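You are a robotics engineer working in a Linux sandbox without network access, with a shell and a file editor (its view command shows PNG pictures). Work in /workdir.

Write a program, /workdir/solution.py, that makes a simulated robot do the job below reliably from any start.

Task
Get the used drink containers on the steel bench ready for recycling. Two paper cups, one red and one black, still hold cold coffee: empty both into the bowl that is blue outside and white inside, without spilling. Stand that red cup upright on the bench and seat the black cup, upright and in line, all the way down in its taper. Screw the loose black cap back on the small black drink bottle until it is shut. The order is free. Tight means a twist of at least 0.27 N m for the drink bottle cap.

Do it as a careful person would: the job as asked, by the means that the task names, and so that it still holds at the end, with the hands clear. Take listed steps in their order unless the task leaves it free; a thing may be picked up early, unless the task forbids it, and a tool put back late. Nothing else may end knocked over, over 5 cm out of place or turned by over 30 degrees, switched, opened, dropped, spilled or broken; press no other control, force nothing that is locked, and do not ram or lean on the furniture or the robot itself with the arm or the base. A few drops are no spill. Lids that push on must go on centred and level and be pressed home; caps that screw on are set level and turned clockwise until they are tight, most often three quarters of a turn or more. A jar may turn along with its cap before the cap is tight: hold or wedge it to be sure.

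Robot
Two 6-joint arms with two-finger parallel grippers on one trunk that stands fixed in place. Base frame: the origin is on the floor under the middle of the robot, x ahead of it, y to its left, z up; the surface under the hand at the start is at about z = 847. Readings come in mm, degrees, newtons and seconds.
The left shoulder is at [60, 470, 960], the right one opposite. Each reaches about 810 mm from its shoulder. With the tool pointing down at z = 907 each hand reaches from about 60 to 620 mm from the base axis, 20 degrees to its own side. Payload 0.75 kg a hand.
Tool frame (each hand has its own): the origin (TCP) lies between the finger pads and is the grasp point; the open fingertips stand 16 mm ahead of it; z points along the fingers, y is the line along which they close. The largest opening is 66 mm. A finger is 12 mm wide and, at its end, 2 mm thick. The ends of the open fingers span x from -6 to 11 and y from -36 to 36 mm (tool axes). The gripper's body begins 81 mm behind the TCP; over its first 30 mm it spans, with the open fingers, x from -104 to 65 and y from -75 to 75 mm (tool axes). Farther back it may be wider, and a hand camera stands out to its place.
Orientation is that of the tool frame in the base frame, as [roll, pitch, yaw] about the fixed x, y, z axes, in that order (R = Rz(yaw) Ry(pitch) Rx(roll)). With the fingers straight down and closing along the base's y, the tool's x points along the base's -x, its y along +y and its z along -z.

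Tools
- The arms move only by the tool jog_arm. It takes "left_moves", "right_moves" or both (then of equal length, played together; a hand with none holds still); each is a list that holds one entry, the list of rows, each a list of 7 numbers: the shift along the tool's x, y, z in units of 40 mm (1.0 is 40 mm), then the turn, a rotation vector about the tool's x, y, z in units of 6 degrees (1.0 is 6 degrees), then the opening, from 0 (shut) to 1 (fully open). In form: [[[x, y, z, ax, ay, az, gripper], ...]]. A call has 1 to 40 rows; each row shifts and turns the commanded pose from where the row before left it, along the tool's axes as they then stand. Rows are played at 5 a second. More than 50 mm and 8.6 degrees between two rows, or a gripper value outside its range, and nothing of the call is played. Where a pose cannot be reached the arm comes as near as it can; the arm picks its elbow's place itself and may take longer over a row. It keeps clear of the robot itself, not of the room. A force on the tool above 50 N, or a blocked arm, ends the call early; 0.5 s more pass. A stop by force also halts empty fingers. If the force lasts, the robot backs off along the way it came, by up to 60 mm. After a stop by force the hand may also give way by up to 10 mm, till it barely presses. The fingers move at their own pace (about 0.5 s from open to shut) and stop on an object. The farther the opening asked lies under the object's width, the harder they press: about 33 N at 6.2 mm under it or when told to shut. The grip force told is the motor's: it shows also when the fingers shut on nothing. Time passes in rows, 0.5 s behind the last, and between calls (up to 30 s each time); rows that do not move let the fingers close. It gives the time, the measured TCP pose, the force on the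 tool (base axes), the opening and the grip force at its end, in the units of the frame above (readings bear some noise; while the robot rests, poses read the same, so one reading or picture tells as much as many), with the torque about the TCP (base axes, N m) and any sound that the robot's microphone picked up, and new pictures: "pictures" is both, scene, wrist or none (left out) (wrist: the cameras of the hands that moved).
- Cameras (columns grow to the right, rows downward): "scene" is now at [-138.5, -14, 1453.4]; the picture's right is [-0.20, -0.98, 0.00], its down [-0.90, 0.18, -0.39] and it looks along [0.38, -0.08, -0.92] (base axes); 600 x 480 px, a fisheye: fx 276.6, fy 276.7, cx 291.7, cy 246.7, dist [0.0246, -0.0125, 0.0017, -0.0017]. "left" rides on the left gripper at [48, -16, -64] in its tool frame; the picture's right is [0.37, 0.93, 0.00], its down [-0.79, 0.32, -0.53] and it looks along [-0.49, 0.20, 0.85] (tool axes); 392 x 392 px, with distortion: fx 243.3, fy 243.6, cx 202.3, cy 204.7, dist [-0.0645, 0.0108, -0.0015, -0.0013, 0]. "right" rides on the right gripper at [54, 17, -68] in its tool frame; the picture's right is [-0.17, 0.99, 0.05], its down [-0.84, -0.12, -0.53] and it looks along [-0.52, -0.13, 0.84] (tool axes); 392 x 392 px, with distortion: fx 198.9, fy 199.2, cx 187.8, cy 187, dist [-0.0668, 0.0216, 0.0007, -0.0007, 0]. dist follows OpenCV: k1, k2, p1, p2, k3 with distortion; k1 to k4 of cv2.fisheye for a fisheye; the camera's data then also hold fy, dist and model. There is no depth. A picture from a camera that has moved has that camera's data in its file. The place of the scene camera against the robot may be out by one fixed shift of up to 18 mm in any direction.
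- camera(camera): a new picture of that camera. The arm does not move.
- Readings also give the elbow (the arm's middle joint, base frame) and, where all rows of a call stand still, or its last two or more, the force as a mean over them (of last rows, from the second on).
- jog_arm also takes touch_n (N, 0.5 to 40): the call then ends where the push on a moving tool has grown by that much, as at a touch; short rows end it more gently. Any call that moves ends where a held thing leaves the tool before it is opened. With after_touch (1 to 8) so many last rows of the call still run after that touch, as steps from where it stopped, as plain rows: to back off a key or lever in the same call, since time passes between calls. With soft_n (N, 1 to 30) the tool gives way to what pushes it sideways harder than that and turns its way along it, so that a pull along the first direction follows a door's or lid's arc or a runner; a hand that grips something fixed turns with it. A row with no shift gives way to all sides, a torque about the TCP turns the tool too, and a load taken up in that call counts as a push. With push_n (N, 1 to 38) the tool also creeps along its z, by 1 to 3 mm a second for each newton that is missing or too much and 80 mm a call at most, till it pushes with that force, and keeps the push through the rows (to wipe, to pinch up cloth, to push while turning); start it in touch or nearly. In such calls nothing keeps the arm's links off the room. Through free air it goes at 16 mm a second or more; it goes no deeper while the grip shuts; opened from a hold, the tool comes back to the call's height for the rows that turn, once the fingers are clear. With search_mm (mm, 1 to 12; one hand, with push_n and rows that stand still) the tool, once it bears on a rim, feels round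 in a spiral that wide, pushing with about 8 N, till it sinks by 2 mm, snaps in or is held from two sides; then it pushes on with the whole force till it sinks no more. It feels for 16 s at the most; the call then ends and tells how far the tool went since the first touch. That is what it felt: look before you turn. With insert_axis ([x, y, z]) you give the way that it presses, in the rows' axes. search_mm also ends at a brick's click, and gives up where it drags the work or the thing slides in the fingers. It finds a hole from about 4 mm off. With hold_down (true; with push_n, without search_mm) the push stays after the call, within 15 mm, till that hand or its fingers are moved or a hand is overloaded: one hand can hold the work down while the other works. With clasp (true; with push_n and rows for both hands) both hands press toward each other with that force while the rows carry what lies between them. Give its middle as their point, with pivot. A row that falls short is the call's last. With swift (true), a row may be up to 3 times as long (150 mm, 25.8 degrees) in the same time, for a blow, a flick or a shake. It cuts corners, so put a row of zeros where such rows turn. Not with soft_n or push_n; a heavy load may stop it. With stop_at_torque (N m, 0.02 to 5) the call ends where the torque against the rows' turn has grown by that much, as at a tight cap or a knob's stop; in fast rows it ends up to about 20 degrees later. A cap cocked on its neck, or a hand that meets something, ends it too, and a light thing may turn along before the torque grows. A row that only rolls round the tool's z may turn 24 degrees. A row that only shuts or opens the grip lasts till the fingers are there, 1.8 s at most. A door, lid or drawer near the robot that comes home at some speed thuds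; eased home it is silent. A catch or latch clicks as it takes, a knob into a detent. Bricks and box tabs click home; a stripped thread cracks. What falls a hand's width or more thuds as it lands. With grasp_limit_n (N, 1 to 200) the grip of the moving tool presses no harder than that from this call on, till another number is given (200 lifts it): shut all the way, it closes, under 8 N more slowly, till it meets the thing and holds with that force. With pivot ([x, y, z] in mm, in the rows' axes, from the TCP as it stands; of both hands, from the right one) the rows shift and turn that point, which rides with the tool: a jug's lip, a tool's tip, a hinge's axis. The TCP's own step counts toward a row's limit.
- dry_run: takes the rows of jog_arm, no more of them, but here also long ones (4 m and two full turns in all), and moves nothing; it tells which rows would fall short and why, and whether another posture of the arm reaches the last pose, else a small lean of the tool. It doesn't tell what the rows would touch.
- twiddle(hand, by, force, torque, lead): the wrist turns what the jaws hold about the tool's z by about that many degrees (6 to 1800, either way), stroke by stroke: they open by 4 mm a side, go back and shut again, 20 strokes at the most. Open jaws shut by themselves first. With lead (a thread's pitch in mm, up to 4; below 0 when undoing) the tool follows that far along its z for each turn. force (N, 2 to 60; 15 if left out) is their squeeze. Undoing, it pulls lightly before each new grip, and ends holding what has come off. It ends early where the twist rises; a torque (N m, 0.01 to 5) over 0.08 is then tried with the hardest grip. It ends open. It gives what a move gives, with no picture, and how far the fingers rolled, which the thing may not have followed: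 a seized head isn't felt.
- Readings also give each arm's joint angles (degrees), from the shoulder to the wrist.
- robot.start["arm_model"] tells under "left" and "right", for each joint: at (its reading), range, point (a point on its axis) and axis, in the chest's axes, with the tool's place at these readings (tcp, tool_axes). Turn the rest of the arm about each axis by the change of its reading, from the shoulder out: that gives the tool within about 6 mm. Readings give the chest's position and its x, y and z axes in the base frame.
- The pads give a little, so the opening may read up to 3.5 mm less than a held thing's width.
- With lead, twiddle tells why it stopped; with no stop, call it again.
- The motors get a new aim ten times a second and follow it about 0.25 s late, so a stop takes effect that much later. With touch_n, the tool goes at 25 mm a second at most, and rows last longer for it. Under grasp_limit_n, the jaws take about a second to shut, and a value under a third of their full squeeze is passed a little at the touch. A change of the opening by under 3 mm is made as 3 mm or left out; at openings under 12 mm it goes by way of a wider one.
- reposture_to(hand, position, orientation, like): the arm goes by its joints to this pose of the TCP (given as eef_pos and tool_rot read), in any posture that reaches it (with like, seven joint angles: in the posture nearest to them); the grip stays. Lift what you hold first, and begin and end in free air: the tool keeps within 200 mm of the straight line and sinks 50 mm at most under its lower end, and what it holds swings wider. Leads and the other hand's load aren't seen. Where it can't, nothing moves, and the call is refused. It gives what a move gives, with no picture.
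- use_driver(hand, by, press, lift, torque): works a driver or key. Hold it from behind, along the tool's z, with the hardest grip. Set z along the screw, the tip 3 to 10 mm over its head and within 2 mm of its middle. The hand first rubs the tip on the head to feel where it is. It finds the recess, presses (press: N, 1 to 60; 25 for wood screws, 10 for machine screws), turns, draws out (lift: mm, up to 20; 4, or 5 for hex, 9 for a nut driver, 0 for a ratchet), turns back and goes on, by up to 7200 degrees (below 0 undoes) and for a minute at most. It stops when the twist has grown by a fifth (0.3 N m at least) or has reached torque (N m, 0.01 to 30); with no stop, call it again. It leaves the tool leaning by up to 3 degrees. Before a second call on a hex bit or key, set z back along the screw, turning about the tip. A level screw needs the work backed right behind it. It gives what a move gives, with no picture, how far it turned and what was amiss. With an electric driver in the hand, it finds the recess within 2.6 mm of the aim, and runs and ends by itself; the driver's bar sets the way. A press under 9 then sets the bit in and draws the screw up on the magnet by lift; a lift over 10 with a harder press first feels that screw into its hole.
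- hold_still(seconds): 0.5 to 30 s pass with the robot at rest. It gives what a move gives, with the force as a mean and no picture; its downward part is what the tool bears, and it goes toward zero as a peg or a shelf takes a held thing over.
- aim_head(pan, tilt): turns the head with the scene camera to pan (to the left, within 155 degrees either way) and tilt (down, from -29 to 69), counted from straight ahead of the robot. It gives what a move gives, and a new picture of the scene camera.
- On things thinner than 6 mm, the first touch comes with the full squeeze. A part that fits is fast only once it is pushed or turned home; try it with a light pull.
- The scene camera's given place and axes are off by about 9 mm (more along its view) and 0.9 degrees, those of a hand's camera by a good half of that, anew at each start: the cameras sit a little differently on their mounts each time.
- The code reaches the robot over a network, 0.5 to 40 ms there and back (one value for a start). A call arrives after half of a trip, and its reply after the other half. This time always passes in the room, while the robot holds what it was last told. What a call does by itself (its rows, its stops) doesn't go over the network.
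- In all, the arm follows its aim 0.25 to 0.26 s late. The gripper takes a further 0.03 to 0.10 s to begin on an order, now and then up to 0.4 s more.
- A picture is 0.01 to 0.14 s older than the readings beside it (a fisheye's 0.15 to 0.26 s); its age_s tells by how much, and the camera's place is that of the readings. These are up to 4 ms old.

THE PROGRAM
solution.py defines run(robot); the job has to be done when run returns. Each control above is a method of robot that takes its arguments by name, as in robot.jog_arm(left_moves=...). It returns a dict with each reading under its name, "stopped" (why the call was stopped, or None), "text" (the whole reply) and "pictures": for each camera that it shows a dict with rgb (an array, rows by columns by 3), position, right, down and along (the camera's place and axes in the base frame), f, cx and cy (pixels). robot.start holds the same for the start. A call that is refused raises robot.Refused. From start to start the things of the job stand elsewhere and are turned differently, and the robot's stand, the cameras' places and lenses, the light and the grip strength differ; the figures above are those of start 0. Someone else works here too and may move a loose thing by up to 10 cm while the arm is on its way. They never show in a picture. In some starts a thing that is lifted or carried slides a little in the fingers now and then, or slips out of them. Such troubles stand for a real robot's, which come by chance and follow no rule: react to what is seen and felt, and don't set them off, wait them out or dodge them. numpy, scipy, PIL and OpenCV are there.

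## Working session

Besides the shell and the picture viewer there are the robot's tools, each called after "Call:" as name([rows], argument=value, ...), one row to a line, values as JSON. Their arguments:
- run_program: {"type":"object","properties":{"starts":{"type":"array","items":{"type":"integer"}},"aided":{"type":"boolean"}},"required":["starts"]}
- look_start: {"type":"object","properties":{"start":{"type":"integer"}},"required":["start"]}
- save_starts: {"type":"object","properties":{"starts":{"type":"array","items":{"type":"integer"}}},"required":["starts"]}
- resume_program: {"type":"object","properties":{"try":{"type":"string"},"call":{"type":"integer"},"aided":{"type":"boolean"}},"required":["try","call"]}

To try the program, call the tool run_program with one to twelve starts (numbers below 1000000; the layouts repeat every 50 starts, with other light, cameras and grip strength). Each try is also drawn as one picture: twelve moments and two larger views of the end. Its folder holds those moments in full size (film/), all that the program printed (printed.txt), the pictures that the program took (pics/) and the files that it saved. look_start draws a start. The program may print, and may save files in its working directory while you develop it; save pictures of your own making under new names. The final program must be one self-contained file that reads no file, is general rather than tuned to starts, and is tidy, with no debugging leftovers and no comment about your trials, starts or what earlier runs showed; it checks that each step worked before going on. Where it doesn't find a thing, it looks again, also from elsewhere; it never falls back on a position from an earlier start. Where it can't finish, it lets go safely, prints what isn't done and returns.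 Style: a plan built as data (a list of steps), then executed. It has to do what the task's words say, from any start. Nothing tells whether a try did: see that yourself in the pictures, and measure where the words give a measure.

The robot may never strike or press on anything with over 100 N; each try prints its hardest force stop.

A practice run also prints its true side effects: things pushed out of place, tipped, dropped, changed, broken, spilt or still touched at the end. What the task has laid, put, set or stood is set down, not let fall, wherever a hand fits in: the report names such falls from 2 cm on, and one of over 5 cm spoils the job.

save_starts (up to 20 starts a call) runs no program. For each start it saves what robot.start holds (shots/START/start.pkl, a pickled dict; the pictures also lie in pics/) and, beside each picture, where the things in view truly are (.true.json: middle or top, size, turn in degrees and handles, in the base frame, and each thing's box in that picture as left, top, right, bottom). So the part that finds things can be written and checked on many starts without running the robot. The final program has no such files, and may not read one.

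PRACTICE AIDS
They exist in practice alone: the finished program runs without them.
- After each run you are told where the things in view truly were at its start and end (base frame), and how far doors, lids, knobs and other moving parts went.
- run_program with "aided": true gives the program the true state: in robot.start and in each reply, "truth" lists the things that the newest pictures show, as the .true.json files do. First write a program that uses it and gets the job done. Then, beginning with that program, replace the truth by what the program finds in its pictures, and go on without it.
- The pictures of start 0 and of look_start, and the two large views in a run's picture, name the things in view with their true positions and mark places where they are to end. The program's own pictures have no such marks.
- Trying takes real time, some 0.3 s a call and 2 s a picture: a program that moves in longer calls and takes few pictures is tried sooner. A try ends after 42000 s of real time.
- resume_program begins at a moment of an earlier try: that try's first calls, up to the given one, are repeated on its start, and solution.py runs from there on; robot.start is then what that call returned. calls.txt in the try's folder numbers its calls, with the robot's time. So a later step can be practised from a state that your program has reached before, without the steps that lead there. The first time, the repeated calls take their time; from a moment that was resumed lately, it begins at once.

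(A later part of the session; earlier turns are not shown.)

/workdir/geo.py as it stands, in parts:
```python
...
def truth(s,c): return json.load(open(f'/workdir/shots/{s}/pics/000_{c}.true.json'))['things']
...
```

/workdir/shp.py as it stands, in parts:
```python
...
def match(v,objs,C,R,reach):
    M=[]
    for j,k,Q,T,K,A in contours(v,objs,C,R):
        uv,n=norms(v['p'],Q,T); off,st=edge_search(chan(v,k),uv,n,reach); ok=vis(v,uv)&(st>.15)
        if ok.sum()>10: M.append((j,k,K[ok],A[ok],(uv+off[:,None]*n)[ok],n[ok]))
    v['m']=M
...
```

```bash
cd /workdir
mkdir -p src; cat > src/a_geom.py <<'E'
"""Empty two paper cups into a bowl, nest them, and screw the cap back on a drink bottle.

Every thing of the job is a solid of revolution with a dark outside, so it is found by fitting its
outline to the edges in a picture. One Kalman filter turns these sightings into the places of the
things and into the errors of the arms and the scene camera. PLAN, at the end, lists the steps.
Lengths are in mm and angles in degrees, unless a name says otherwise.
"""
import itertools
import re
from dataclasses import dataclass

import cv2
import numpy as np

HANDS = ("left", "right")
SIDE = {"left": 1.0, "right": -1.0}
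OTHER = {"left": "right", "right": "left"}
X, Y, Z = np.eye(3)


class Trouble(Exception):
    """A step did not work out."""


# ---------------------------------------------------------------- geometry

def unit(v):
    return v / (np.linalg.norm(v, axis=-1, keepdims=True) + 1e-12)


def turn(vector):
    """The rotation matrix of a rotation vector."""
    return cv2.Rodrigues(np.radians(np.asarray(vector, float)))[0]


def turn_vector(matrix):
    return np.degrees(cv2.Rodrigues(np.ascontiguousarray(matrix))[0].ravel())


def angle_between(a, b):
    return float(np.degrees(np.arccos(np.clip(unit(a) @ unit(b), -1, 1))))


def swing(a, b):
    """The shortest rotation that takes direction a to direction b."""
    return turn(unit(np.cross(a, b)) * angle_between(a, b))


def heading_of(v):
    return float(np.degrees(np.arctan2(v[1], v[0])))


def flat(v):
    return np.asarray(v) * [1, 1, 0]


def grid(*axes):
    return np.stack(np.meshgrid(*axes, indexing="ij"), -1).reshape(-1, len(axes)).astype(float)


@dataclass
class Pose:
    p: np.ndarray
    R: np.ndarray

    def __matmul__(self, other):
        return Pose(self.p + self.R @ other.p, self.R @ other.R)

    def __call__(self, points):
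        return np.asarray(points) @ self.R.T + self.p

    @property
    def axis(self):
        return self.R[:, 2]

    def inverse(self):
        return Pose(-self.p @ self.R, self.R.T)

    def shifted(self, by):
        return Pose(self.p + by, self.R)

    def turned(self, rotation, about):
        return Pose(about + rotation @ (self.p - about), rotation @ self.R)

    def toward(self, other, part):
        return Pose(self.p + part * (other.p - self.p), self.R @ turn(part * turn_vector(self.R.T @ other.R)))

    def apart(self, other):
        """Distance and angle to another pose."""
        return np.linalg.norm(other.p - self.p), np.linalg.norm(turn_vector(self.R.T @ other.R))


def upright(p):
    return Pose(np.asarray(p, float), np.eye(3))


def tool_axes(heading, pitch, roll=0.0):
    """Fingers along the heading and pitched below the level; at roll 0 the hand's camera is underneath."""
    return turn(Z * heading) @ turn(Y * (90 + pitch)) @ turn(Z * roll)


# ---------------------------------------------------------------- the arms

UPPER_ARM, FOREARM, WRIST_TO_TCP = np.array([59.55, 0, 300]), 300.0, 199.7
FULL_GAP = 66.0
FINGERTIP = 16.0


def shoulder(hand):
    return np.array([60, 470 * SIDE[hand], 960])


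def links(hand, q):
    """Elbow, wrist and tool pose for six joint angles."""
    about = -SIDE[hand] * Z
    R = turn(about * q[0]) @ turn(Y * q[1])
    elbow = shoulder(hand) + R @ UPPER_ARM
    R = R @ turn(Y * q[2])
    wrist = elbow + FOREARM * R[:, 2]
    R = R @ turn(about * q[3]) @ turn(Y * q[4]) @ turn(about * q[5])
    return elbow, wrist, Pose(wrist + WRIST_TO_TCP * R[:, 2], R)


def solve_joints(hand, pose, bend):
    """Joint angles for a tool pose, elbow up and the wrist bent to the side of that sign; None if out of reach."""
    w = pose.p - WRIST_TO_TCP * pose.axis - shoulder(hand)
    upper, span = np.linalg.norm(UPPER_ARM), np.linalg.norm(w)
    cosine = (span ** 2 - upper ** 2 - FOREARM ** 2) / (2 * upper * FOREARM)
    if abs(cosine) > 1:
        return None
    knee, crank = np.arccos(cosine), np.arctan2(UPPER_ARM[0], UPPER_ARM[2])
    lean = np.arccos(w[2] / span) - np.arctan2(FOREARM * np.sin(knee), upper + FOREARM * cosine)
    waist, lift, elbow = heading_of(w), np.degrees(lean - crank), np.degrees(knee + crank)
    M = (turn(Z * waist) @ turn(Y * (lift + elbow))).T @ pose.R
    s, side = (1 if bend >= 0 else -1), -SIDE[hand]
    return np.array([side * waist, lift, elbow, side * heading_of(s * M[:, 2]), s * angle_between(M[:, 2], Z),
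                     side * heading_of([-s * M[2, 0], s * M[2, 1]])])


def finger_corners(gap, side, backs):
    """Corners of a finger's cross sections, so far behind its tip, in the tool frame."""
    return np.array([(x, side * (gap / 2 + y), FINGERTIP - b) for b in backs
                     for x in (-1.4 - 0.35 * b, 8.2 + 0.212 * b) for y in (0.095 * b, 2.7 + 0.411 * b)])


def finger_edges(gap):
    """Points and tangents along the fingers' outline as the hand's camera sees it, in the tool frame."""
    lines = (((-1.42, 0, FINGERTIP), (-0.35, 0.095, -1), np.linspace(3, 50, 16), 1),
             ((-1.42, 0, FINGERTIP), (1, 0, 0), np.linspace(2, 7.7, 6), -1),
             ((8.21, 2.68, FINGERTIP), (0.212, 0.411, -1), np.linspace(3, 26, 12), -1))
    points, tangents = [], []
    for side, (start, way, steps, sense) in itertools.product((-1, 1), lines):
        mirror = np.array([1, side, 1])
        points.append((start + Y * gap / 2 + np.outer(steps, way)) * mirror)
        tangents.append(np.tile(unit(way * mirror) * sense * side, (len(steps), 1)))
    return np.vstack(points), np.vstack(tangents)


# ---------------------------------------------------------------- the things

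@dataclass
class Shape:
    """A solid of revolution that stands on its origin. Its outside is dark in one colour channel."""
    profile: tuple
    channel: int
    light_inside: bool
    steepest_view: float

    def __post_init__(self):
        self.radii, self.heights = np.array(self.profile, float).T
        self.radius, self.height = self.radii.max(), self.heights[-1]
        self.middle = Z * self.height / 2

    def radius_at(self, height):
        return np.interp(height, self.heights, self.radii)

    def surface(self, height, radians):
        height, radians = np.broadcast_arrays(height, radians)
        r = self.radius_at(height)
        return np.stack([r * np.cos(radians), r * np.sin(radians), height], -1)

    def rings(self, around=12):
        return self.surface(*grid(self.heights, np.arange(around) * 2 * np.pi / around).T)

    def outline(self, eye, count):
        """Points and tangents round the part of the dark outside that is seen from eye."""
        slopes = np.diff(self.radii) / np.diff(self.heights)
        seen = (self.radii[:-1] + slopes * (eye[2] - self.heights[:-1])) / (np.hypot(*eye[:2]) + 1e-9)
        below, above = (0 if self.light_inside else np.pi * face for face in (eye[2] < 0, eye[2] > self.height))
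        corners = np.repeat(np.r_[below, np.arccos(np.clip(seen, -1, 1)), above], 2)[1:-1]
        fine = np.linspace(0, len(corners) - 1, 8 * len(corners) - 7)
        spread, height = (np.interp(fine, np.arange(len(corners)), v) for v in (corners, np.repeat(self.heights, 2)))
        facing = np.arctan2(eye[1], eye[0])
        rays = unit(self.surface(height, facing + spread) - eye)
        run = np.r_[0, np.cumsum(np.linalg.norm(np.diff(rays, axis=0), axis=1))]

        def at(parts):
            where = np.abs(parts) * run[-1]
            return self.surface(np.interp(where, run, height), facing + np.sign(parts) * np.interp(where, run, spread))

        parts = (np.arange(count) + 0.5) * 2 / count - 1
        return at(parts), unit(at(parts + 0.2 / count) - at(parts - 0.2 / count))


CUP = Shape(((19.0, 0), (28.1, 56.1)), channel=1, light_inside=True, steepest_view=66)
BOWL = Shape(((29, 0), (47, 16), (62, 35), (70.8, 52), (73.5, 67.6)), channel=0, light_inside=True, steepest_view=54)
BOTTLE = Shape(((20.5, 0), (23.5, 5), (23.4, 50), (21.9, 100), (22.6, 117), (18.3, 135), (11.3, 150), (10.9, 162)),
               channel=1, light_inside=False, steepest_view=75)
CAP = Shape(((14.8, 0), (15.0, 11.5)), channel=1, light_inside=False, steepest_view=90)
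SHAPES = {"bowl": BOWL, "bottle": BOTTLE, "red cup": CUP, "black cup": CUP, "cap": CAP}

E
cat > src/b_vision.py <<'E'

# ---------------------------------------------------------------- pictures

class View:
    """One picture with its lens. Points are given in the camera's frame."""

    def __init__(self, camera, data):
        self.camera, self.data = camera, data
        self.planes = [np.ascontiguousarray(data["rgb"][:, :, c], np.float32) for c in range(3)]
        self.size = np.array(self.planes[0].shape[::-1])
        u, _, vt = np.linalg.svd(np.column_stack([data["right"], data["down"], data["along"]]))
        self.told = Pose(np.array(data["position"], float), u @ vt)

    def pixels(self, points):
        d = self.data
        k = d["dist"]
        off_axis = np.hypot(points[..., 0], points[..., 1]) + 1e-9
        way = points[..., :2] / off_axis[..., None]
        angle = np.arctan2(off_axis, points[..., 2])
        if d["model"] == "fisheye":
            xy = way * (angle * np.polyval([k[3], k[2], k[1], k[0], 1], np.minimum(angle, 1.5) ** 2))[..., None]
        else:
            xy = way * np.tan(np.minimum(angle, 1.35))[..., None]
            x, y = xy[..., 0], xy[..., 1]
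            rr = np.minimum(x * x + y * y, 3.0)
            xy = xy * np.polyval([k[4], k[1], k[0], 1], rr)[..., None] + np.stack(
                [2 * k[2] * x * y + k[3] * (rr + 2 * x * x), k[2] * (rr + 2 * y * y) + 2 * k[3] * x * y], -1)
        return xy * [d["f"], d["fy"]] + [d["cx"], d["cy"]]

    def normals(self, points, tangents):
        along = unit(self.pixels(points + 0.1 * tangents) - self.pixels(points))
        return np.stack([-along[:, 1], along[:, 0]], -1)

    def scale(self, point):
        """Pixels to the mm at a point."""
        return self.data["f"] / np.linalg.norm(point)

    def open_mask(self, solids):
        """1 where the picture isn't covered by one of these convex solids."""
        mask = np.zeros(self.size[::-1], np.uint8)
        mask[3:-3, 3:-3] = 1
        for corners in solids:
            ahead = corners[corners[:, 2] > 3]
            if len(ahead) > 2:
                hull = cv2.convexHull(np.round(self.pixels(ahead)).astype(np.int32))
                cv2.fillConvexPoly(mask, hull, 0)
                cv2.polylines(mask, [hull], True, 0, 1 if self.camera == "scene" else 6)
        return mask.astype(np.float32)


def sample(plane, pixels):
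    where = pixels.reshape(-1, pixels.shape[-2], 2).astype(np.float32)
    return cv2.remap(plane, where, None, cv2.INTER_LINEAR, borderMode=cv2.BORDER_REPLICATE).reshape(pixels.shape[:-1])


def contrast(plane, pixels, normals, apart):
    """From -1 to 1: how much lighter it is outside an outline than inside."""
    outside, inside = (sample(plane, pixels + s * apart * normals) + 10 for s in (1, -1))
    return np.clip(np.log(outside / inside) / 0.45, -1, 1)


def find_edges(plane, pixels, normals, reach):
    """The dark-to-light edge within reach along each normal, and whether there is one."""
    steps = np.arange(-reach - 1, reach + 1.01, 0.5)
    lines = pixels[:, None] + steps[None, :, None] * normals[:, None]
    beside = (normals[:, ::-1] * [1, -1])[:, None]
    shade = sum(sample(plane, lines + k * beside) for k in (-1, 0, 1)) / 3
    rise = shade[:, 2:] - shade[:, :-2]
    strength = (2 * rise / (shade[:, 2:] + shade[:, :-2] + 30))[:, 1:-1]
    peak = (rise[:, 1:-1] >= rise[:, 2:]) & (rise[:, 1:-1] > rise[:, :-2]) & (strength > 0.09)
    merit = peak * np.minimum(strength, 0.3) * np.exp(-0.5 * (steps[2:-2] / reach) ** 2)
    best, rows = merit.argmax(1), np.arange(len(pixels))
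    a, b, c = (rise[rows, best + k] for k in range(3))
    offset = steps[best + 2] + np.clip(0.25 * (a - c) / np.minimum(a - 2 * b + c, -1e-6), -0.5, 0.5)
    return pixels + offset[:, None] * normals, peak.any(1)


def best_shift(view, plane, mask, points, tangents, shifts, apart):
    """Among shifts of an outline, the one that the picture bears out best, and its score."""
    pixels = view.pixels(points + shifts[:, None])
    seen = sample(mask, pixels) > 0.5
    total = (contrast(plane, pixels, view.normals(points, tangents), apart) * seen).sum(1)
    scores = total / np.maximum(seen.sum(1), 0.6 * len(points))
    return shifts[scores.argmax()], scores.max()


@dataclass
class Fit:
    """A pose in the camera's frame, the covariance of its pivot and turn, and how well the edges agree."""
    pose: Pose
    covariance: np.ndarray
    agreement: float
    seen: float


def fit_outline(view, plane, mask, outline, pose, pivot, prior, reaches):
    """Draw an outline onto the edges. prior is the covariance of the pivot's shift and of the turn about it."""
    stiffness = np.zeros((7, 7))
    stiffness[:6, :6], stiffness[6, 6] = np.linalg.inv(prior), 0.25 ** -2
    start, state = pose, np.zeros(7)
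    for reach in reaches:
        own, tangents = outline(pose.inverse().p)
        pixels, normals = view.pixels(pose(own)), view.normals(pose(own), tangents @ pose.R.T)
        edges, found = find_edges(plane, pixels, normals, reach)
        seen = sample(mask, pixels) > 0.5
        usable = found & seen & (sample(mask, edges) > 0.5)
        noise = np.hypot(0.6, 0.5 * view.scale(pose(pivot)))
        for _ in range(3):
            points = pose(own)
            pixels = view.pixels(points)
            miss = ((pixels - edges) * normals).sum(1) + state[6]
            slope = np.column_stack([((view.pixels(points + 0.05 * e) - pixels) * normals).sum(1) / 0.05
                                     for e in np.eye(3)])
            J = np.column_stack([slope, np.radians(np.cross(points - pose(pivot), slope)), np.ones(len(own))])
            weight = usable / (1 + (3 * miss / reach) ** 2) / noise ** 2
            H = J.T @ (J * weight[:, None]) + stiffness
            state -= np.linalg.solve(H, J.T @ (weight * miss) + stiffness @ state)
            pose = start.turned(turn(state[3:6]), start(pivot)).shifted(state[:3])
    agreeing = usable & (np.abs(miss) < 1.6 * noise)
    return Fit(pose, np.linalg.inv(H)[:6, :6], agreeing.sum() / max(seen.sum(), 1), seen.mean())


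def fit_mount(view, plane, told_mount, gap):
    """Where the tool lies in its camera's frame, from the fingers' outline."""
    points, tangents = finger_edges(gap)
    tool, mask = told_mount.inverse(), view.open_mask([])
    steps = np.arange(-15, 15.1, 1.25)
    shift, _ = best_shift(view, plane, mask, tool(points), tangents @ tool.R.T, grid(steps, steps, steps), 2.5)
    return fit_outline(view, plane, mask, lambda eye: (points, tangents), tool.shifted(shift), Z * FINGERTIP,
                       np.diag([4.0] * 3 + [0.3] * 3) ** 2, (6, 4, 3, 2))


def fit_thing(view, mask, shape, pose, spread, lean):
    """Look for a thing near a pose in the camera's frame; spread is the covariance of its place."""
    middle = pose(shape.middle)
    scale, plane = view.scale(middle), view.planes[shape.channel]
    across = np.linalg.svd(middle[None])[2][1:]
    extent = np.minimum(3 * np.sqrt(np.diag(across @ spread @ across.T)) + 2, 70)
    step = max(1.5 / scale, extent.max() / 16)
    points, tangents = shape.outline(pose.inverse().p, 48)
    shifts = grid(*(np.arange(-(e // step), e // step + 1) * step for e in extent)) @ across
    shift, _ = best_shift(view, plane, mask, pose(points), tangents @ pose.R.T, shifts, max(1.5, step * scale))
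    prior = np.diag([3.0] * 3 + [lean] * 3) ** 2
    prior[:3, :3] += 4 * spread
    first = max(2.5, 3 * scale)
    return fit_outline(view, plane, mask, lambda eye: shape.outline(eye, 80), pose.shifted(shift), shape.middle,
                       prior, np.geomspace(first, max(2.0, scale), 4))


def colours(view, mask, points):
    pixels = view.pixels(points)
    return np.column_stack([sample(plane, pixels) for plane in view.planes])[sample(mask, pixels) > 0.5] + 5


def looks(view, mask, shape, pose):
    """Colours of a thing's near side and of its far inner wall, as shares of the colour round it."""
    eye = pose.inverse().p
    facing = np.arctan2(eye[1], eye[0])
    rim, _ = shape.outline(eye, 24)
    near = shape.surface(*grid(np.linspace(0.25, 0.85, 7) * shape.height, facing + np.linspace(-1, 1, 9)).T)
    far = shape.surface(shape.height - 4, facing + np.pi + np.linspace(-0.7, 0.7, 9)) * [0.93, 0.93, 1]
    halo = rim + unit(rim - shape.middle) * 12
    near, far, halo = (colours(view, mask, pose(points)) for points in (near, far, halo))
    if min(len(near), len(halo)) < 5:
        return None, None
    ground = np.percentile(halo, 70, axis=0)
    return near / ground, far / ground


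def redness(near):
    return float(np.percentile(np.log(near[:, 0] / near[:, 1]), 80))


def name_by_looks(view, mask, shape, pose):
    """Which thing of this shape the colours speak for, or None."""
    near, far = looks(view, mask, shape, pose)
    if near is None or np.percentile(near[:, shape.channel], 40 if shape is CUP else 70) > 0.6:
        return None
    from_above = pose.inverse().p[2] - shape.height > 0.3 * np.linalg.norm(pose.p)
    if shape.light_inside and from_above and len(far) and np.median(far) < 0.6:
        return None
    tint = np.median(np.log(near / near[:, :1]), axis=0)
    if shape is BOWL:
        return "bowl" if tint[2] > 0.5 else None
    if tint.max() > 0.45:
        return None
    if shape is CUP:
        return "red cup" if redness(near) > 0.27 else "black cup"
    return "bottle" if shape is BOTTLE else "cap"


def search_bench(view, mask, shape, camera, bench_z):
    """Places on the bench where the picture shows such an outline, the likeliest first."""
    to_camera, hits = camera.inverse(), []
    for x, y in grid(np.arange(220, 830, 48), np.arange(-480, 481, 48)):
        pose = to_camera @ upright([x, y, bench_z])
        eye = pose.inverse().p
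        if angle_between(pose(shape.middle), Z) > 65 or 90 - angle_between(eye, Z) > shape.steepest_view:
            continue
        step = 3 if shape is CAP else 4
        offsets = np.arange(-24, 24, step)
        points, tangents = shape.outline(eye, 36)
        shift, score = best_shift(view, view.planes[shape.channel], mask, pose(points), tangents @ pose.R.T,
                                  grid(offsets, offsets, [0]) @ pose.R.T, max(1.5, 0.9 * step * view.scale(pose.p)))
        if score > 0.55:
            hits.append((score, pose.shifted(shift)))
    return sorted(hits, key=lambda hit: -hit[0])[:12]

E
cat > t_scene.py <<'E'
import os; os.environ['OMP_NUM_THREADS']='1'; os.environ['OPENBLAS_NUM_THREADS']='1'
exec(open('src/a_geom.py').read()+open('src/b_vision.py').read())
import geo,time,sys
KIND={'used paper cup':CUP,'used bowl':BOWL,'empty drink bottle':BOTTLE,'drink bottle cap':CAP}
def job(s):
    d=geo.start(s); v=View('scene',d['pictures']['scene']); T=geo.truth(s,'scene'); mask=v.open_mask([]); out=f'{s}:'
    for nm,sh in KIND.items():
        tr=[np.array(t['centre'][:2]) for t in T if t['name']==nm]; got=[]
        for sc,pose in search_bench(v,mask,sh,v.told,850):
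            f=fit_thing(v,mask,sh,pose,np.eye(3)*4,1.5); P=v.told(f.pose.p); n=name_by_looks(v,mask,sh,f.pose)
            if any(np.linalg.norm(P-g)<25 for g in got): continue
            got.append(P); e=[np.linalg.norm(P[:2]-t) for t in tr]; ok=len(e) and min(e)<45
            if ok or (n and f.agreement>.55): out+=f" {'' if ok else 'FALSE'}{(n or 'NONE')[:3]}({sc*100:.0f},{f.agreement*100:.0f}"+(f",r{redness(looks(v,mask,sh,f.pose)[0]):.2f}#{np.argmin(e)}" if sh is CUP else '')+")"
    return out
from multiprocessing import Pool
for o in Pool(2).imap(job,range(40)): print(o)
E
time python3 t_scene.py
```

```text
0: bla(76,91,r0.03#1) red(74,86,r0.29#0) bow(70,90) bot(90,98) FALSEbot(76,78) FALSEbot(63,62) FALSEbot(61,64) cap(100,100) FALSEcap(91,81) FALSEcap(86,74) FALSEcap(82,69) FALSEcap(79,74) FALSEcap(79,80) FALSEcap(79,69) FALSEcap(78,69) FALSEcap(78,71)
1: bla(75,88,r0.03#1) red(70,80,r0.35#0) bow(75,85) bot(98,98) FALSEbot(74,74) bot(71,52) cap(100,100) FALSEcap(99,95) FALSEcap(94,80) FALSEcap(94,56) FALSEcap(79,78)
2: bla(82,88,r0.04#1) red(76,84,r0.45#0) bow(71,89) bot(93,90) cap(100,100) FALSEcap(97,82) FALSEcap(92,100) FALSEcap(87,79) FALSEcap(85,65) FALSEcap(76,69)
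3: bla(76,90,r0.02#1) bla(71,86,r0.20#0) NON(57,86) FALSEbot(88,84) cap(100,100) FALSEcap(100,90) FALSEcap(95,94) FALSEcap(95,80) FALSEcap(91,70) FALSEcap(84,72)
4: bla(65,85,r0.20#0) bla(63,82,r0.04#1) NON(68,85) bot(97,100) bot(64,68) FALSEbot(60,64) bot(57,59) cap(100,100) FALSEcap(92,92) FALSEcap(86,82) FALSEcap(85,64) cap(80,38) FALSEcap(77,61)
5: red(75,82,r0.50#0) bla(73,84,r0.06#1) bow(68,86) bot(74,82) cap(100,100) FALSEcap(92,74) FALSEcap(90,72) FALSEcap(88,81) FALSEcap(86,86) FALSEcap(75,72)
6: bla(79,90,r0.05#1) bla(63,84,r0.19#0) FALSEbla(62,65,r0.01#1) NON(65,86) bot(100,98) bot(79,88) FALSEcap(100,78) FALSEcap(92,98) FALSEcap(87,72) FALSEcap(85,74) FALSEcap(84,90) FALSEcap(83,62) FALSEcap(81,68) FALSEcap(79,76)
7: bla(73,85,r0.04#1) red(68,75,r0.45#0) NON(68,81) bot(78,79) FALSEbot(65,57) FALSEbot(57,56) cap(100,100) FALSEcap(96,70) FALSEcap(96,78) FALSEcap(94,79) FALSEcap(92,78) FALSEcap(87,75) FALSEcap(87,100)
8: bla(75,88,r0.06#1) bla(74,85,r0.26#0) FALSEbla(59,56,r0.12#0) NON(70,85) bot(93,94) bot(71,57) FALSEbot(60,57) cap(100,100) FALSEcap(93,75) FALSEcap(85,68) FALSEcap(83,96) FALSEcap(81,72)
9: red(80,85,r0.61#0) bla(80,88,r0.04#1) NON(66,75) FALSEbot(68,57) FALSEbot(60,61) FALSEbot(59,56) FALSEbot(57,56) cap(100,100) FALSEcap(91,95) FALSEcap(89,75) FALSEcap(88,59)
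10: bla(77,86,r0.07#1) bla(61,82,r0.12#0) bla(57,41,r0.03#0) NON(66,88) bot(100,100) FALSEbot(65,60) FALSEbot(64,70) FALSEbot(56,57) cap(100,100) FALSEcap(98,91) FALSEcap(95,74) FALSEcap(89,66) FALSEcap(76,72) FALSEcap(74,70) FALSEcap(72,66)
11: bla(73,86,r0.03#1) red(69,88,r0.57#0) bow(73,88) bot(100,100) cap(100,100) FALSEcap(98,95) FALSEcap(88,70) FALSEcap(88,72)
12: bla(75,90,r0.03#1) bla(62,79,r0.16#0) bow(65,86) bot(97,91) FALSEcap(97,66) FALSEcap(95,76) cap(88,68) FALSEcap(85,79)
13: bla(70,85,r0.04#1) red(64,85,r0.38#0) FALSEbot(77,90) FALSEbot(68,65) FALSEbot(62,65) cap(100,100) FALSEcap(95,80) FALSEcap(92,70) FALSEcap(89,71) FALSEcap(85,72)
14: bla(77,88,r0.08#1) red(77,84,r0.56#0) NON(69,84) bot(85,81) FALSEbot(64,60) cap(100,100) FALSEcap(98,72) FALSEcap(97,100) FALSEcap(96,72) FALSEcap(96,82) FALSEcap(94,85) FALSEcap(89,79)
15: bla(68,86,r0.04#1) red(66,85,r0.32#0) bow(72,88) bot(94,91) FALSEbot(65,65) FALSEcap(98,99) FALSEcap(91,65) FALSEcap(90,68) FALSEcap(81,85) FALSEcap(78,70) cap(78,72) FALSEcap(76,62) FALSEcap(75,57) FALSEcap(74,94)
16: bla(71,88,r0.02#1) red(62,81,r0.39#0) FALSEbla(59,75,r0.05#0) cap(100,100) FALSEcap(95,69) FALSEcap(95,70) FALSEcap(94,85) FALSEcap(83,64) FALSEcap(81,71)
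17: bla(75,90,r0.03#1) FALSEbla(72,59,r0.03#0) bla(69,86,r0.13#0) NON(63,89) bot(94,96) cap(100,100) FALSEcap(91,68) FALSEcap(88,69) FALSEcap(81,98) FALSEcap(79,60)
18: bla(75,91,r0.09#1) red(71,84,r0.45#0) NON(73,88) bot(100,98) bot(67,61) FALSEbot(59,61) cap(100,100) FALSEcap(100,85) FALSEcap(82,84) FALSEcap(82,64) FALSEcap(82,72) FALSEcap(82,80)
19: bla(73,88,r0.02#1) red(72,90,r0.45#0) bla(57,40,r0.04#0) bow(68,86) bot(100,100) FALSEbot(66,56) cap(100,100) FALSEcap(100,90) FALSEcap(92,79) FALSEcap(85,66) FALSEcap(78,99) FALSEcap(78,82)
20: red(79,88,r0.59#0) bla(72,88,r0.05#1) NON(70,89) bot(97,96) FALSEbot(73,66) FALSEbot(60,60) bot(57,48) cap(100,100) FALSEcap(98,88) FALSEcap(95,84) FALSEcap(90,79) FALSEcap(79,68)
21: bla(75,89,r0.02#1) red(68,82,r0.58#0) NON(62,85) bot(87,85) FALSEbot(63,70) bot(60,44) cap(100,100) FALSEcap(97,96) FALSEcap(97,74) FALSEcap(95,89) FALSEcap(92,61) FALSEcap(90,72) FALSEcap(83,70)
22: bla(75,86,r0.04#1) bla(66,88,r0.12#0) FALSEbla(55,74,r-0.00#0) NON(70,86) FALSEbot(64,56) bot(62,61) FALSEcap(96,89) FALSEcap(87,70) FALSEcap(80,79) FALSEcap(76,66) FALSEcap(76,82) FALSEcap(76,65)
23: bla(78,86,r0.04#1) red(75,85,r0.47#0) bow(65,89) bot(90,94) FALSEbot(70,68) FALSEbot(70,68) cap(100,100) FALSEcap(95,75) FALSEcap(85,88) FALSEcap(83,88) FALSEcap(82,66) FALSEcap(77,74)
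24: bla(72,89,r0.05#1) red(65,85,r0.51#0) bow(67,90) bot(100,100) bot(72,66) cap(100,100) FALSEcap(100,100) FALSEcap(97,85) FALSEcap(93,66) FALSEcap(80,76) FALSEcap(80,72)
25: bla(74,89,r0.05#1) bla(62,85,r0.15#0) NON(66,89) bot(97,96) bot(82,64) FALSEbot(67,61) FALSEbot(59,61) cap(100,100) FALSEcap(84,79) FALSEcap(84,70) FALSEcap(77,62) FALSEcap(76,66) FALSEcap(76,71)
26: bla(74,86,r0.05#1) bla(62,78,r0.25#0) NON(67,86) bot(100,95) bot(60,49) FALSEbot(56,60) cap(100,100) FALSEcap(98,71) FALSEcap(96,96) FALSEcap(93,74) FALSEcap(86,69) FALSEcap(83,64)
27: bla(71,86,r0.04#1) bla(61,80,r0.12#0) bow(64,85) bot(98,95) bot(67,74) cap(100,100) FALSEcap(94,79) FALSEcap(86,70) FALSEcap(80,70) FALSEcap(75,66) FALSEcap(73,56)
28: bla(75,81,r0.03#1) red(64,81,r0.44#0) FALSEbla(57,61,r-0.02#0) NON(70,88) bot(100,95) FALSEbot(71,75) cap(100,100) FALSEcap(99,80) FALSEcap(98,68) FALSEcap(97,72) FALSEcap(96,74) FALSEcap(85,72)
29: bla(79,89,r0.03#1) bla(73,88,r0.19#0) NON(57,85) bot(98,96) bot(76,62) FALSEbot(62,56) cap(100,100) FALSEcap(100,85) FALSEcap(93,81) FALSEcap(89,71) FALSEcap(78,75)
30: bla(79,92,r0.05#1) red(73,91,r0.66#0) NON(68,86) bot(89,95) FALSEbot(70,61) FALSEbot(63,60) FALSEbot(59,66) bot(59,57) cap(100,100) FALSEcap(95,100) FALSEcap(93,94) FALSEcap(92,89) FALSEcap(90,82) FALSEcap(88,80) FALSEcap(85,70) FALSEcap(78,82)
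31: FALSEbla(77,88,r0.05#1) bla(72,84,r0.20#0) NON(66,86) bot(94,100) FALSEbot(66,60) FALSEbot(64,56) FALSEbot(60,66) FALSEbot(56,57) cap(100,100) FALSEcap(96,84) FALSEcap(95,85) FALSEcap(93,86) FALSEcap(87,74) FALSEcap(87,81) FALSEcap(80,66)
32: bla(80,90,r0.02#1) bla(70,91,r0.10#0) bow(70,86) bot(100,98) FALSEbot(65,57) cap(100,100) FALSEcap(100,100) FALSEcap(91,74) FALSEcap(85,80) FALSEcap(81,89) FALSEcap(78,68)
33: bla(80,90,r0.04#1) red(68,82,r0.34#0) NON(71,90) bot(96,100) FALSEbot(67,61) FALSEbot(65,62) FALSEbot(65,64) bot(59,49) cap(100,100) FALSEcap(100,96) FALSEcap(92,80) FALSEcap(91,69) FALSEcap(85,68) FALSEcap(83,91)
34: bla(73,85,r0.04#1) bla(73,88,r0.22#0) FALSEbla(57,59,r0.01#0) NON(72,88) bot(96,99) FALSEbot(73,68) bot(64,52) FALSEbot(55,60) FALSEcap(98,76) cap(86,69) FALSEcap(86,64) FALSEcap(85,88) FALSEcap(74,65)
35: bla(77,88,r0.05#1) FALSEbla(66,66,r0.03#1) red(66,86,r0.56#0) FALSEbla(64,62,r0.01#0) NON(65,85) bot(73,71) FALSEbot(59,57) cap(100,100) FALSEcap(90,62) FALSEcap(89,68) FALSEcap(82,78) FALSEcap(72,68)
36: bla(73,90,r0.06#1) FALSEbla(60,61,r0.18#0) red(58,74,r0.35#0) NON(66,82) bot(83,89) FALSEbot(62,62) cap(100,100) FALSEcap(94,72) FALSEcap(82,79) FALSEcap(81,66) FALSEcap(74,66)
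37: bla(71,85,r0.05#1) red(70,89,r0.37#0) FALSEbla(56,75,r0.02#0) bow(71,89) bot(89,89) FALSEbot(77,80) FALSEbot(59,62) cap(100,100) FALSEcap(92,75) FALSEcap(83,86) FALSEcap(82,81) FALSEcap(80,89)
38: FALSEbla(72,56,r0.15#0) red(70,86,r0.37#0) bla(70,86,r0.04#1) NON(68,85) bot(77,92) FALSEbot(58,65) FALSEbot(55,61) cap(100,100) FALSEcap(96,61) FALSEcap(86,95) FALSEcap(86,71) FALSEcap(82,81) FALSEcap(76,85)
39: red(76,91,r0.43#0) bla(75,89,r0.03#1) bow(70,88) bot(93,91) bot(66,75) cap(100,100) FALSEcap(98,92) FALSEcap(89,70) FALSEcap(84,80) FALSEcap(83,69) FALSEcap(79,70)
real	0m15.781s
user	0m30.567s
sys	0m0.203s
```

```bash
cd /workdir; cat > exp_tail.py <<'E'
import pickle
LOG=[]
def run(robot):
    out=open('out.txt','w')
    def rd(d,h): return Pose(np.array(d[h+'_eef_pos']),turn(Z*d[h+'_tool_rot'][2])@turn(Y*d[h+'_tool_rot'][1])@turn(X*d[h+'_tool_rot'][0]))
    from scipy.spatial.transform import Rotation
    def rep(h,pose,bend=1):
        q=solve_joints(h,pose,bend)
        d=robot.reposture_to(hand=h,position=pose.p.tolist(),orientation=Rotation.from_matrix(pose.R).as_euler('xyz',degrees=True).tolist(),like=np.insert(q,2,0).tolist())
        print(h,d['clock'],q.round(1),d[h+'_joint angles'],(rd(d,h).p-pose.p).round(1),[l for l in d['text'].split('\n') if not re.match(r'(clock|left_|right_|chest|head|left joints|right joints)',l)],file=out)
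        for s in (1,2,4):
            d=robot.hold_still(seconds=s); print('    ',s,(rd(d,h).p-pose.p).round(1),d[h+'_contact_force'],file=out)
        return d
    def polar(h,az,r,z,pitch,roll=0,daz=0):
        az*=-SIDE[h]; return Pose(flat(shoulder(h))+turn(Z*az)@X*r+Z*z,tool_axes(az-daz*SIDE[h],pitch,roll))
    LOG.append(dict(robot.start))
    try:
        for h in HANDS: rep(h,polar(h,0,240,1157,90))
        d=robot.aim_head(pan=0,tilt=42); LOG.append(dict(d))
        for h in HANDS:
            for a in ((55,380,1090,75),(62,400,1060,60,0,-25)):
                d=rep(h,polar(h,*a)); c=robot.camera(camera=h); LOG.append(dict(d,pictures=c['pictures']))
            rep(h,polar(h,0,240,1157,90))
        print(list(c.keys()),file=out)
    finally: pickle.dump(LOG,open('log.pkl','wb'))
E
cat src/a_geom.py src/b_vision.py exp_tail.py > solution.py
```

```text
(no output)
```

Call:
run_program(starts=[2,3,4,6,9,22,32,36])

```text
start 2: the program ran to its end; ended at 83 s after 37 calls; force stops 0; side effects: none; picture: runs/005_start2/film.png
truly, at the start (base frame, mm): used paper cup middle [480.0, 131.0, 888.0], turned -131.0 degrees; used bowl middle [546.0, 9.0, 893.0], turned 122.0 degrees; steel bench top top [1023.0, 182.0, 859.0], turned -135.0 degrees; used paper cup middle [605.0, 222.0, 888.0], turned 5.0 degrees; empty drink bottle middle [455.0, -240.0, 940.0], turned -141.0 degrees; drink bottle cap middle [447.0, -66.0, 865.0], turned 169.0 degrees
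truly, at the end (base frame, mm): used paper cup middle [480.0, 131.0, 888.0], turned -131.0 degrees; used bowl middle [546.0, 9.0, 893.0], turned 122.0 degrees; steel bench top top [1023.0, 182.0, 859.0], turned -135.0 degrees; used paper cup middle [605.0, 222.0, 888.0], turned 5.0 degrees; empty drink bottle middle [455.0, -240.0, 940.0], turned -141.0 degrees
truly, parts that move: dryer start button slides from 0 (shut) to 4 (open) mm: -0 at the start, -0 to -0 on the way, -0 at the end

start 3: the program ran to its end; ended at 82 s after 37 calls; force stops 0; side effects: none; picture: runs/005_start3/film.png
truly, at the start (base frame, mm): used paper cup middle [364.0, -37.0, 888.0], turned 166.0 degrees; used bowl middle [501.0, 147.0, 893.0], turned -172.0 degrees; steel bench top top [598.0, 476.0, 859.0], turned -87.0 degrees; used paper cup middle [309.0, 114.0, 888.0], turned -91.0 degrees; empty drink bottle middle [435.0, -44.0, 940.0], turned 174.0 degrees; drink bottle cap middle [377.0, -128.0, 865.0], turned -78.0 degrees; used fork middle [448.0, 394.0, 870.0], turned -68.0 degrees
truly, at the end (base frame, mm): used paper cup middle [364.0, -37.0, 888.0], turned 166.0 degrees; used bowl middle [501.0, 147.0, 893.0], turned -172.0 degrees; steel bench top top [598.0, 476.0, 859.0], turned -87.0 degrees; used paper cup middle [309.0, 114.0, 888.0], turned -91.0 degrees; empty drink bottle middle [435.0, -44.0, 940.0], turned 174.0 degrees; used fork middle [448.0, 394.0, 870.0], turned -68.0 degrees; used teaspoon middle [549.0, 413.0, 866.0], turned -85.0 degrees; steel bench drawer middle [428.0, 468.0, 717.0], slid to 0.0 (shut 0.0, open 605.0)
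truly, parts that move: steel bench drawer slides from 0 (shut) to 605 (open) mm: 0 at the start, 0 to 0 on the way, 0 at the end

start 4: the program ran to its end; ended at 83 s after 37 calls; force stops 0; side effects: none; picture: runs/005_start4/film.png
truly, at the start (base frame, mm): used paper cup middle [323.0, -223.0, 873.0], turned -6.0 degrees; used bowl middle [500.0, 40.0, 878.0], turned -1.0 degrees; steel bench top top [687.0, 345.0, 844.0], turned -96.0 degrees; used paper cup middle [327.0, 11.0, 873.0], turned 40.0 degrees; empty drink bottle middle [455.0, -241.0, 925.0], turned 110.0 degrees; drink bottle cap middle [397.0, -208.0, 850.0], turned -155.0 degrees; used fork middle [501.0, 252.0, 855.0], turned -67.0 degrees
truly, at the end (base frame, mm): used paper cup middle [323.0, -223.0, 873.0], turned -6.0 degrees; used bowl middle [500.0, 40.0, 878.0], turned -1.0 degrees; steel bench top top [687.0, 345.0, 844.0], turned -96.0 degrees; used paper cup middle [327.0, 11.0, 873.0], turned 40.0 degrees; empty drink bottle middle [455.0, -241.0, 925.0], turned 110.0 degrees; drink bottle cap middle [397.0, -208.0, 850.0], turned -155.0 degrees; used fork middle [501.0, 252.0, 855.0], turned -67.0 degrees

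start 6: the program ran to its end; ended at 82 s after 37 calls; force stops 0; side effects: none; picture: runs/005_start6/film.png
truly, at the start (base frame, mm): used paper cup middle [269.0, 52.0, 885.0], turned -170.0 degrees; used bowl middle [451.0, 71.0, 890.0], turned 112.0 degrees; steel bench top top [613.0, 487.0, 856.0], turned -89.0 degrees; used paper cup middle [352.0, 268.0, 885.0], turned 105.0 degrees; empty drink bottle middle [307.0, -66.0, 937.0], turned 150.0 degrees; used fork middle [438.0, 398.0, 867.0], turned -108.0 degrees; drink bottle cap middle [384.0, -96.0, 862.0], turned -92.0 degrees; used teaspoon middle [538.0, 414.0, 863.0], turned -98.0 degrees
truly, at the end (base frame, mm): used paper cup middle [269.0, 52.0, 885.0], turned -170.0 degrees; used bowl middle [451.0, 71.0, 890.0], turned 112.0 degrees; steel bench top top [613.0, 487.0, 856.0], turned -89.0 degrees; used paper cup middle [352.0, 268.0, 885.0], turned 105.0 degrees; empty drink bottle middle [307.0, -66.0, 937.0], turned 150.0 degrees; used fork middle [438.0, 398.0, 867.0], turned -108.0 degrees; used teaspoon middle [538.0, 414.0, 863.0], turned -98.0 degrees

start 9: the program ran to its end; ended at 83 s after 37 calls; force stops 0; side effects: none; picture: runs/005_start9/film.png
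truly, at the start (base frame, mm): used paper cup middle [437.0, 59.0, 889.0], turned 104.0 degrees; used bowl middle [661.0, 136.0, 894.0], turned 160.0 degrees; steel bench top top [721.0, 500.0, 860.0], turned -87.0 degrees; used paper cup middle [426.0, 167.0, 889.0], turned -59.0 degrees; empty drink bottle middle [722.0, -173.0, 941.0], turned -76.0 degrees; drink bottle cap middle [515.0, -112.0, 866.0], turned -36.0 degrees
truly, at the end (base frame, mm): used paper cup middle [437.0, 59.0, 889.0], turned 104.0 degrees; used bowl middle [661.0, 136.0, 894.0], turned 160.0 degrees; steel bench top top [721.0, 500.0, 860.0], turned -87.0 degrees; used paper cup middle [426.0, 167.0, 889.0], turned -59.0 degrees; empty drink bottle middle [722.0, -173.0, 941.0], turned -76.0 degrees

start 22: the program ran to its end; ended at 82 s after 37 calls; force stops 0; side effects: none; picture: runs/005_start22/film.png
truly, at the start (base frame, mm): used paper cup middle [288.0, -96.0, 886.0], turned 161.0 degrees; used bowl middle [511.0, 65.0, 891.0], turned -97.0 degrees; steel bench top top [647.0, 445.0, 857.0], turned -94.0 degrees; used paper cup middle [326.0, 157.0, 886.0], turned 4.0 degrees; empty drink bottle middle [558.0, -215.0, 938.0], turned 24.0 degrees; drink bottle cap middle [358.0, -117.0, 863.0], turned -123.0 degrees; used fork middle [522.0, 271.0, 868.0], turned -87.0 degrees
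truly, at the end (base frame, mm): used paper cup middle [288.0, -96.0, 886.0], turned 161.0 degrees; used bowl middle [511.0, 65.0, 891.0], turned -97.0 degrees; steel bench top top [647.0, 445.0, 857.0], turned -94.0 degrees; used paper cup middle [326.0, 157.0, 886.0], turned 4.0 degrees; empty drink bottle middle [558.0, -215.0, 938.0], turned 24.0 degrees; used fork middle [522.0, 271.0, 868.0], turned -87.0 degrees

start 32: the program ran to its end; ended at 83 s after 37 calls; force stops 0; side effects: none; picture: runs/005_start32/film.png
truly, at the start (base frame, mm): used paper cup middle [372.0, -37.0, 887.0], turned -6.0 degrees; used bowl middle [519.0, -20.0, 892.0], turned 166.0 degrees; steel bench top top [652.0, 393.0, 858.0], turned -92.0 degrees; used paper cup middle [431.0, 179.0, 887.0], turned -70.0 degrees; empty drink bottle middle [386.0, -257.0, 939.0], turned -135.0 degrees; drink bottle cap middle [376.0, -180.0, 864.0], turned -110.0 degrees; used fork middle [478.0, 264.0, 869.0], turned -45.0 degrees
truly, at the end (base frame, mm): used paper cup middle [372.0, -37.0, 887.0], turned -6.0 degrees; used bowl middle [519.0, -20.0, 892.0], turned 166.0 degrees; steel bench top top [652.0, 393.0, 858.0], turned -92.0 degrees; used paper cup middle [431.0, 179.0, 887.0], turned -70.0 degrees; empty drink bottle middle [386.0, -257.0, 939.0], turned -135.0 degrees; used fork middle [478.0, 264.0, 869.0], turned -45.0 degrees; drink bottle cap middle [376.0, -180.0, 864.0], turned -110.0 degrees

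start 36: the program ran to its end; ended at 83 s after 37 calls; force stops 0; side effects: none; picture: runs/005_start36/film.png
truly, at the start (base frame, mm): used paper cup middle [266.0, -55.0, 872.0], turned -69.0 degrees; used bowl middle [517.0, -148.0, 877.0], turned 3.0 degrees; steel bench top top [636.0, 400.0, 843.0], turned -94.0 degrees; used paper cup middle [358.0, 171.0, 872.0], turned 53.0 degrees; empty drink bottle middle [540.0, -352.0, 924.0], turned -137.0 degrees; drink bottle cap middle [363.0, -168.0, 849.0], turned -146.0 degrees
truly, at the end (base frame, mm): used paper cup middle [266.0, -55.0, 872.0], turned -69.0 degrees; used bowl middle [517.0, -148.0, 877.0], turned 3.0 degrees; steel bench top top [636.0, 400.0, 843.0], turned -94.0 degrees; used paper cup middle [358.0, 171.0, 872.0], turned 53.0 degrees; empty drink bottle middle [540.0, -352.0, 924.0], turned -137.0 degrees; drink bottle cap middle [363.0, -168.0, 849.0], turned -146.0 degrees; used fork middle [510.0, 238.0, 854.0], turned -91.0 degrees
```

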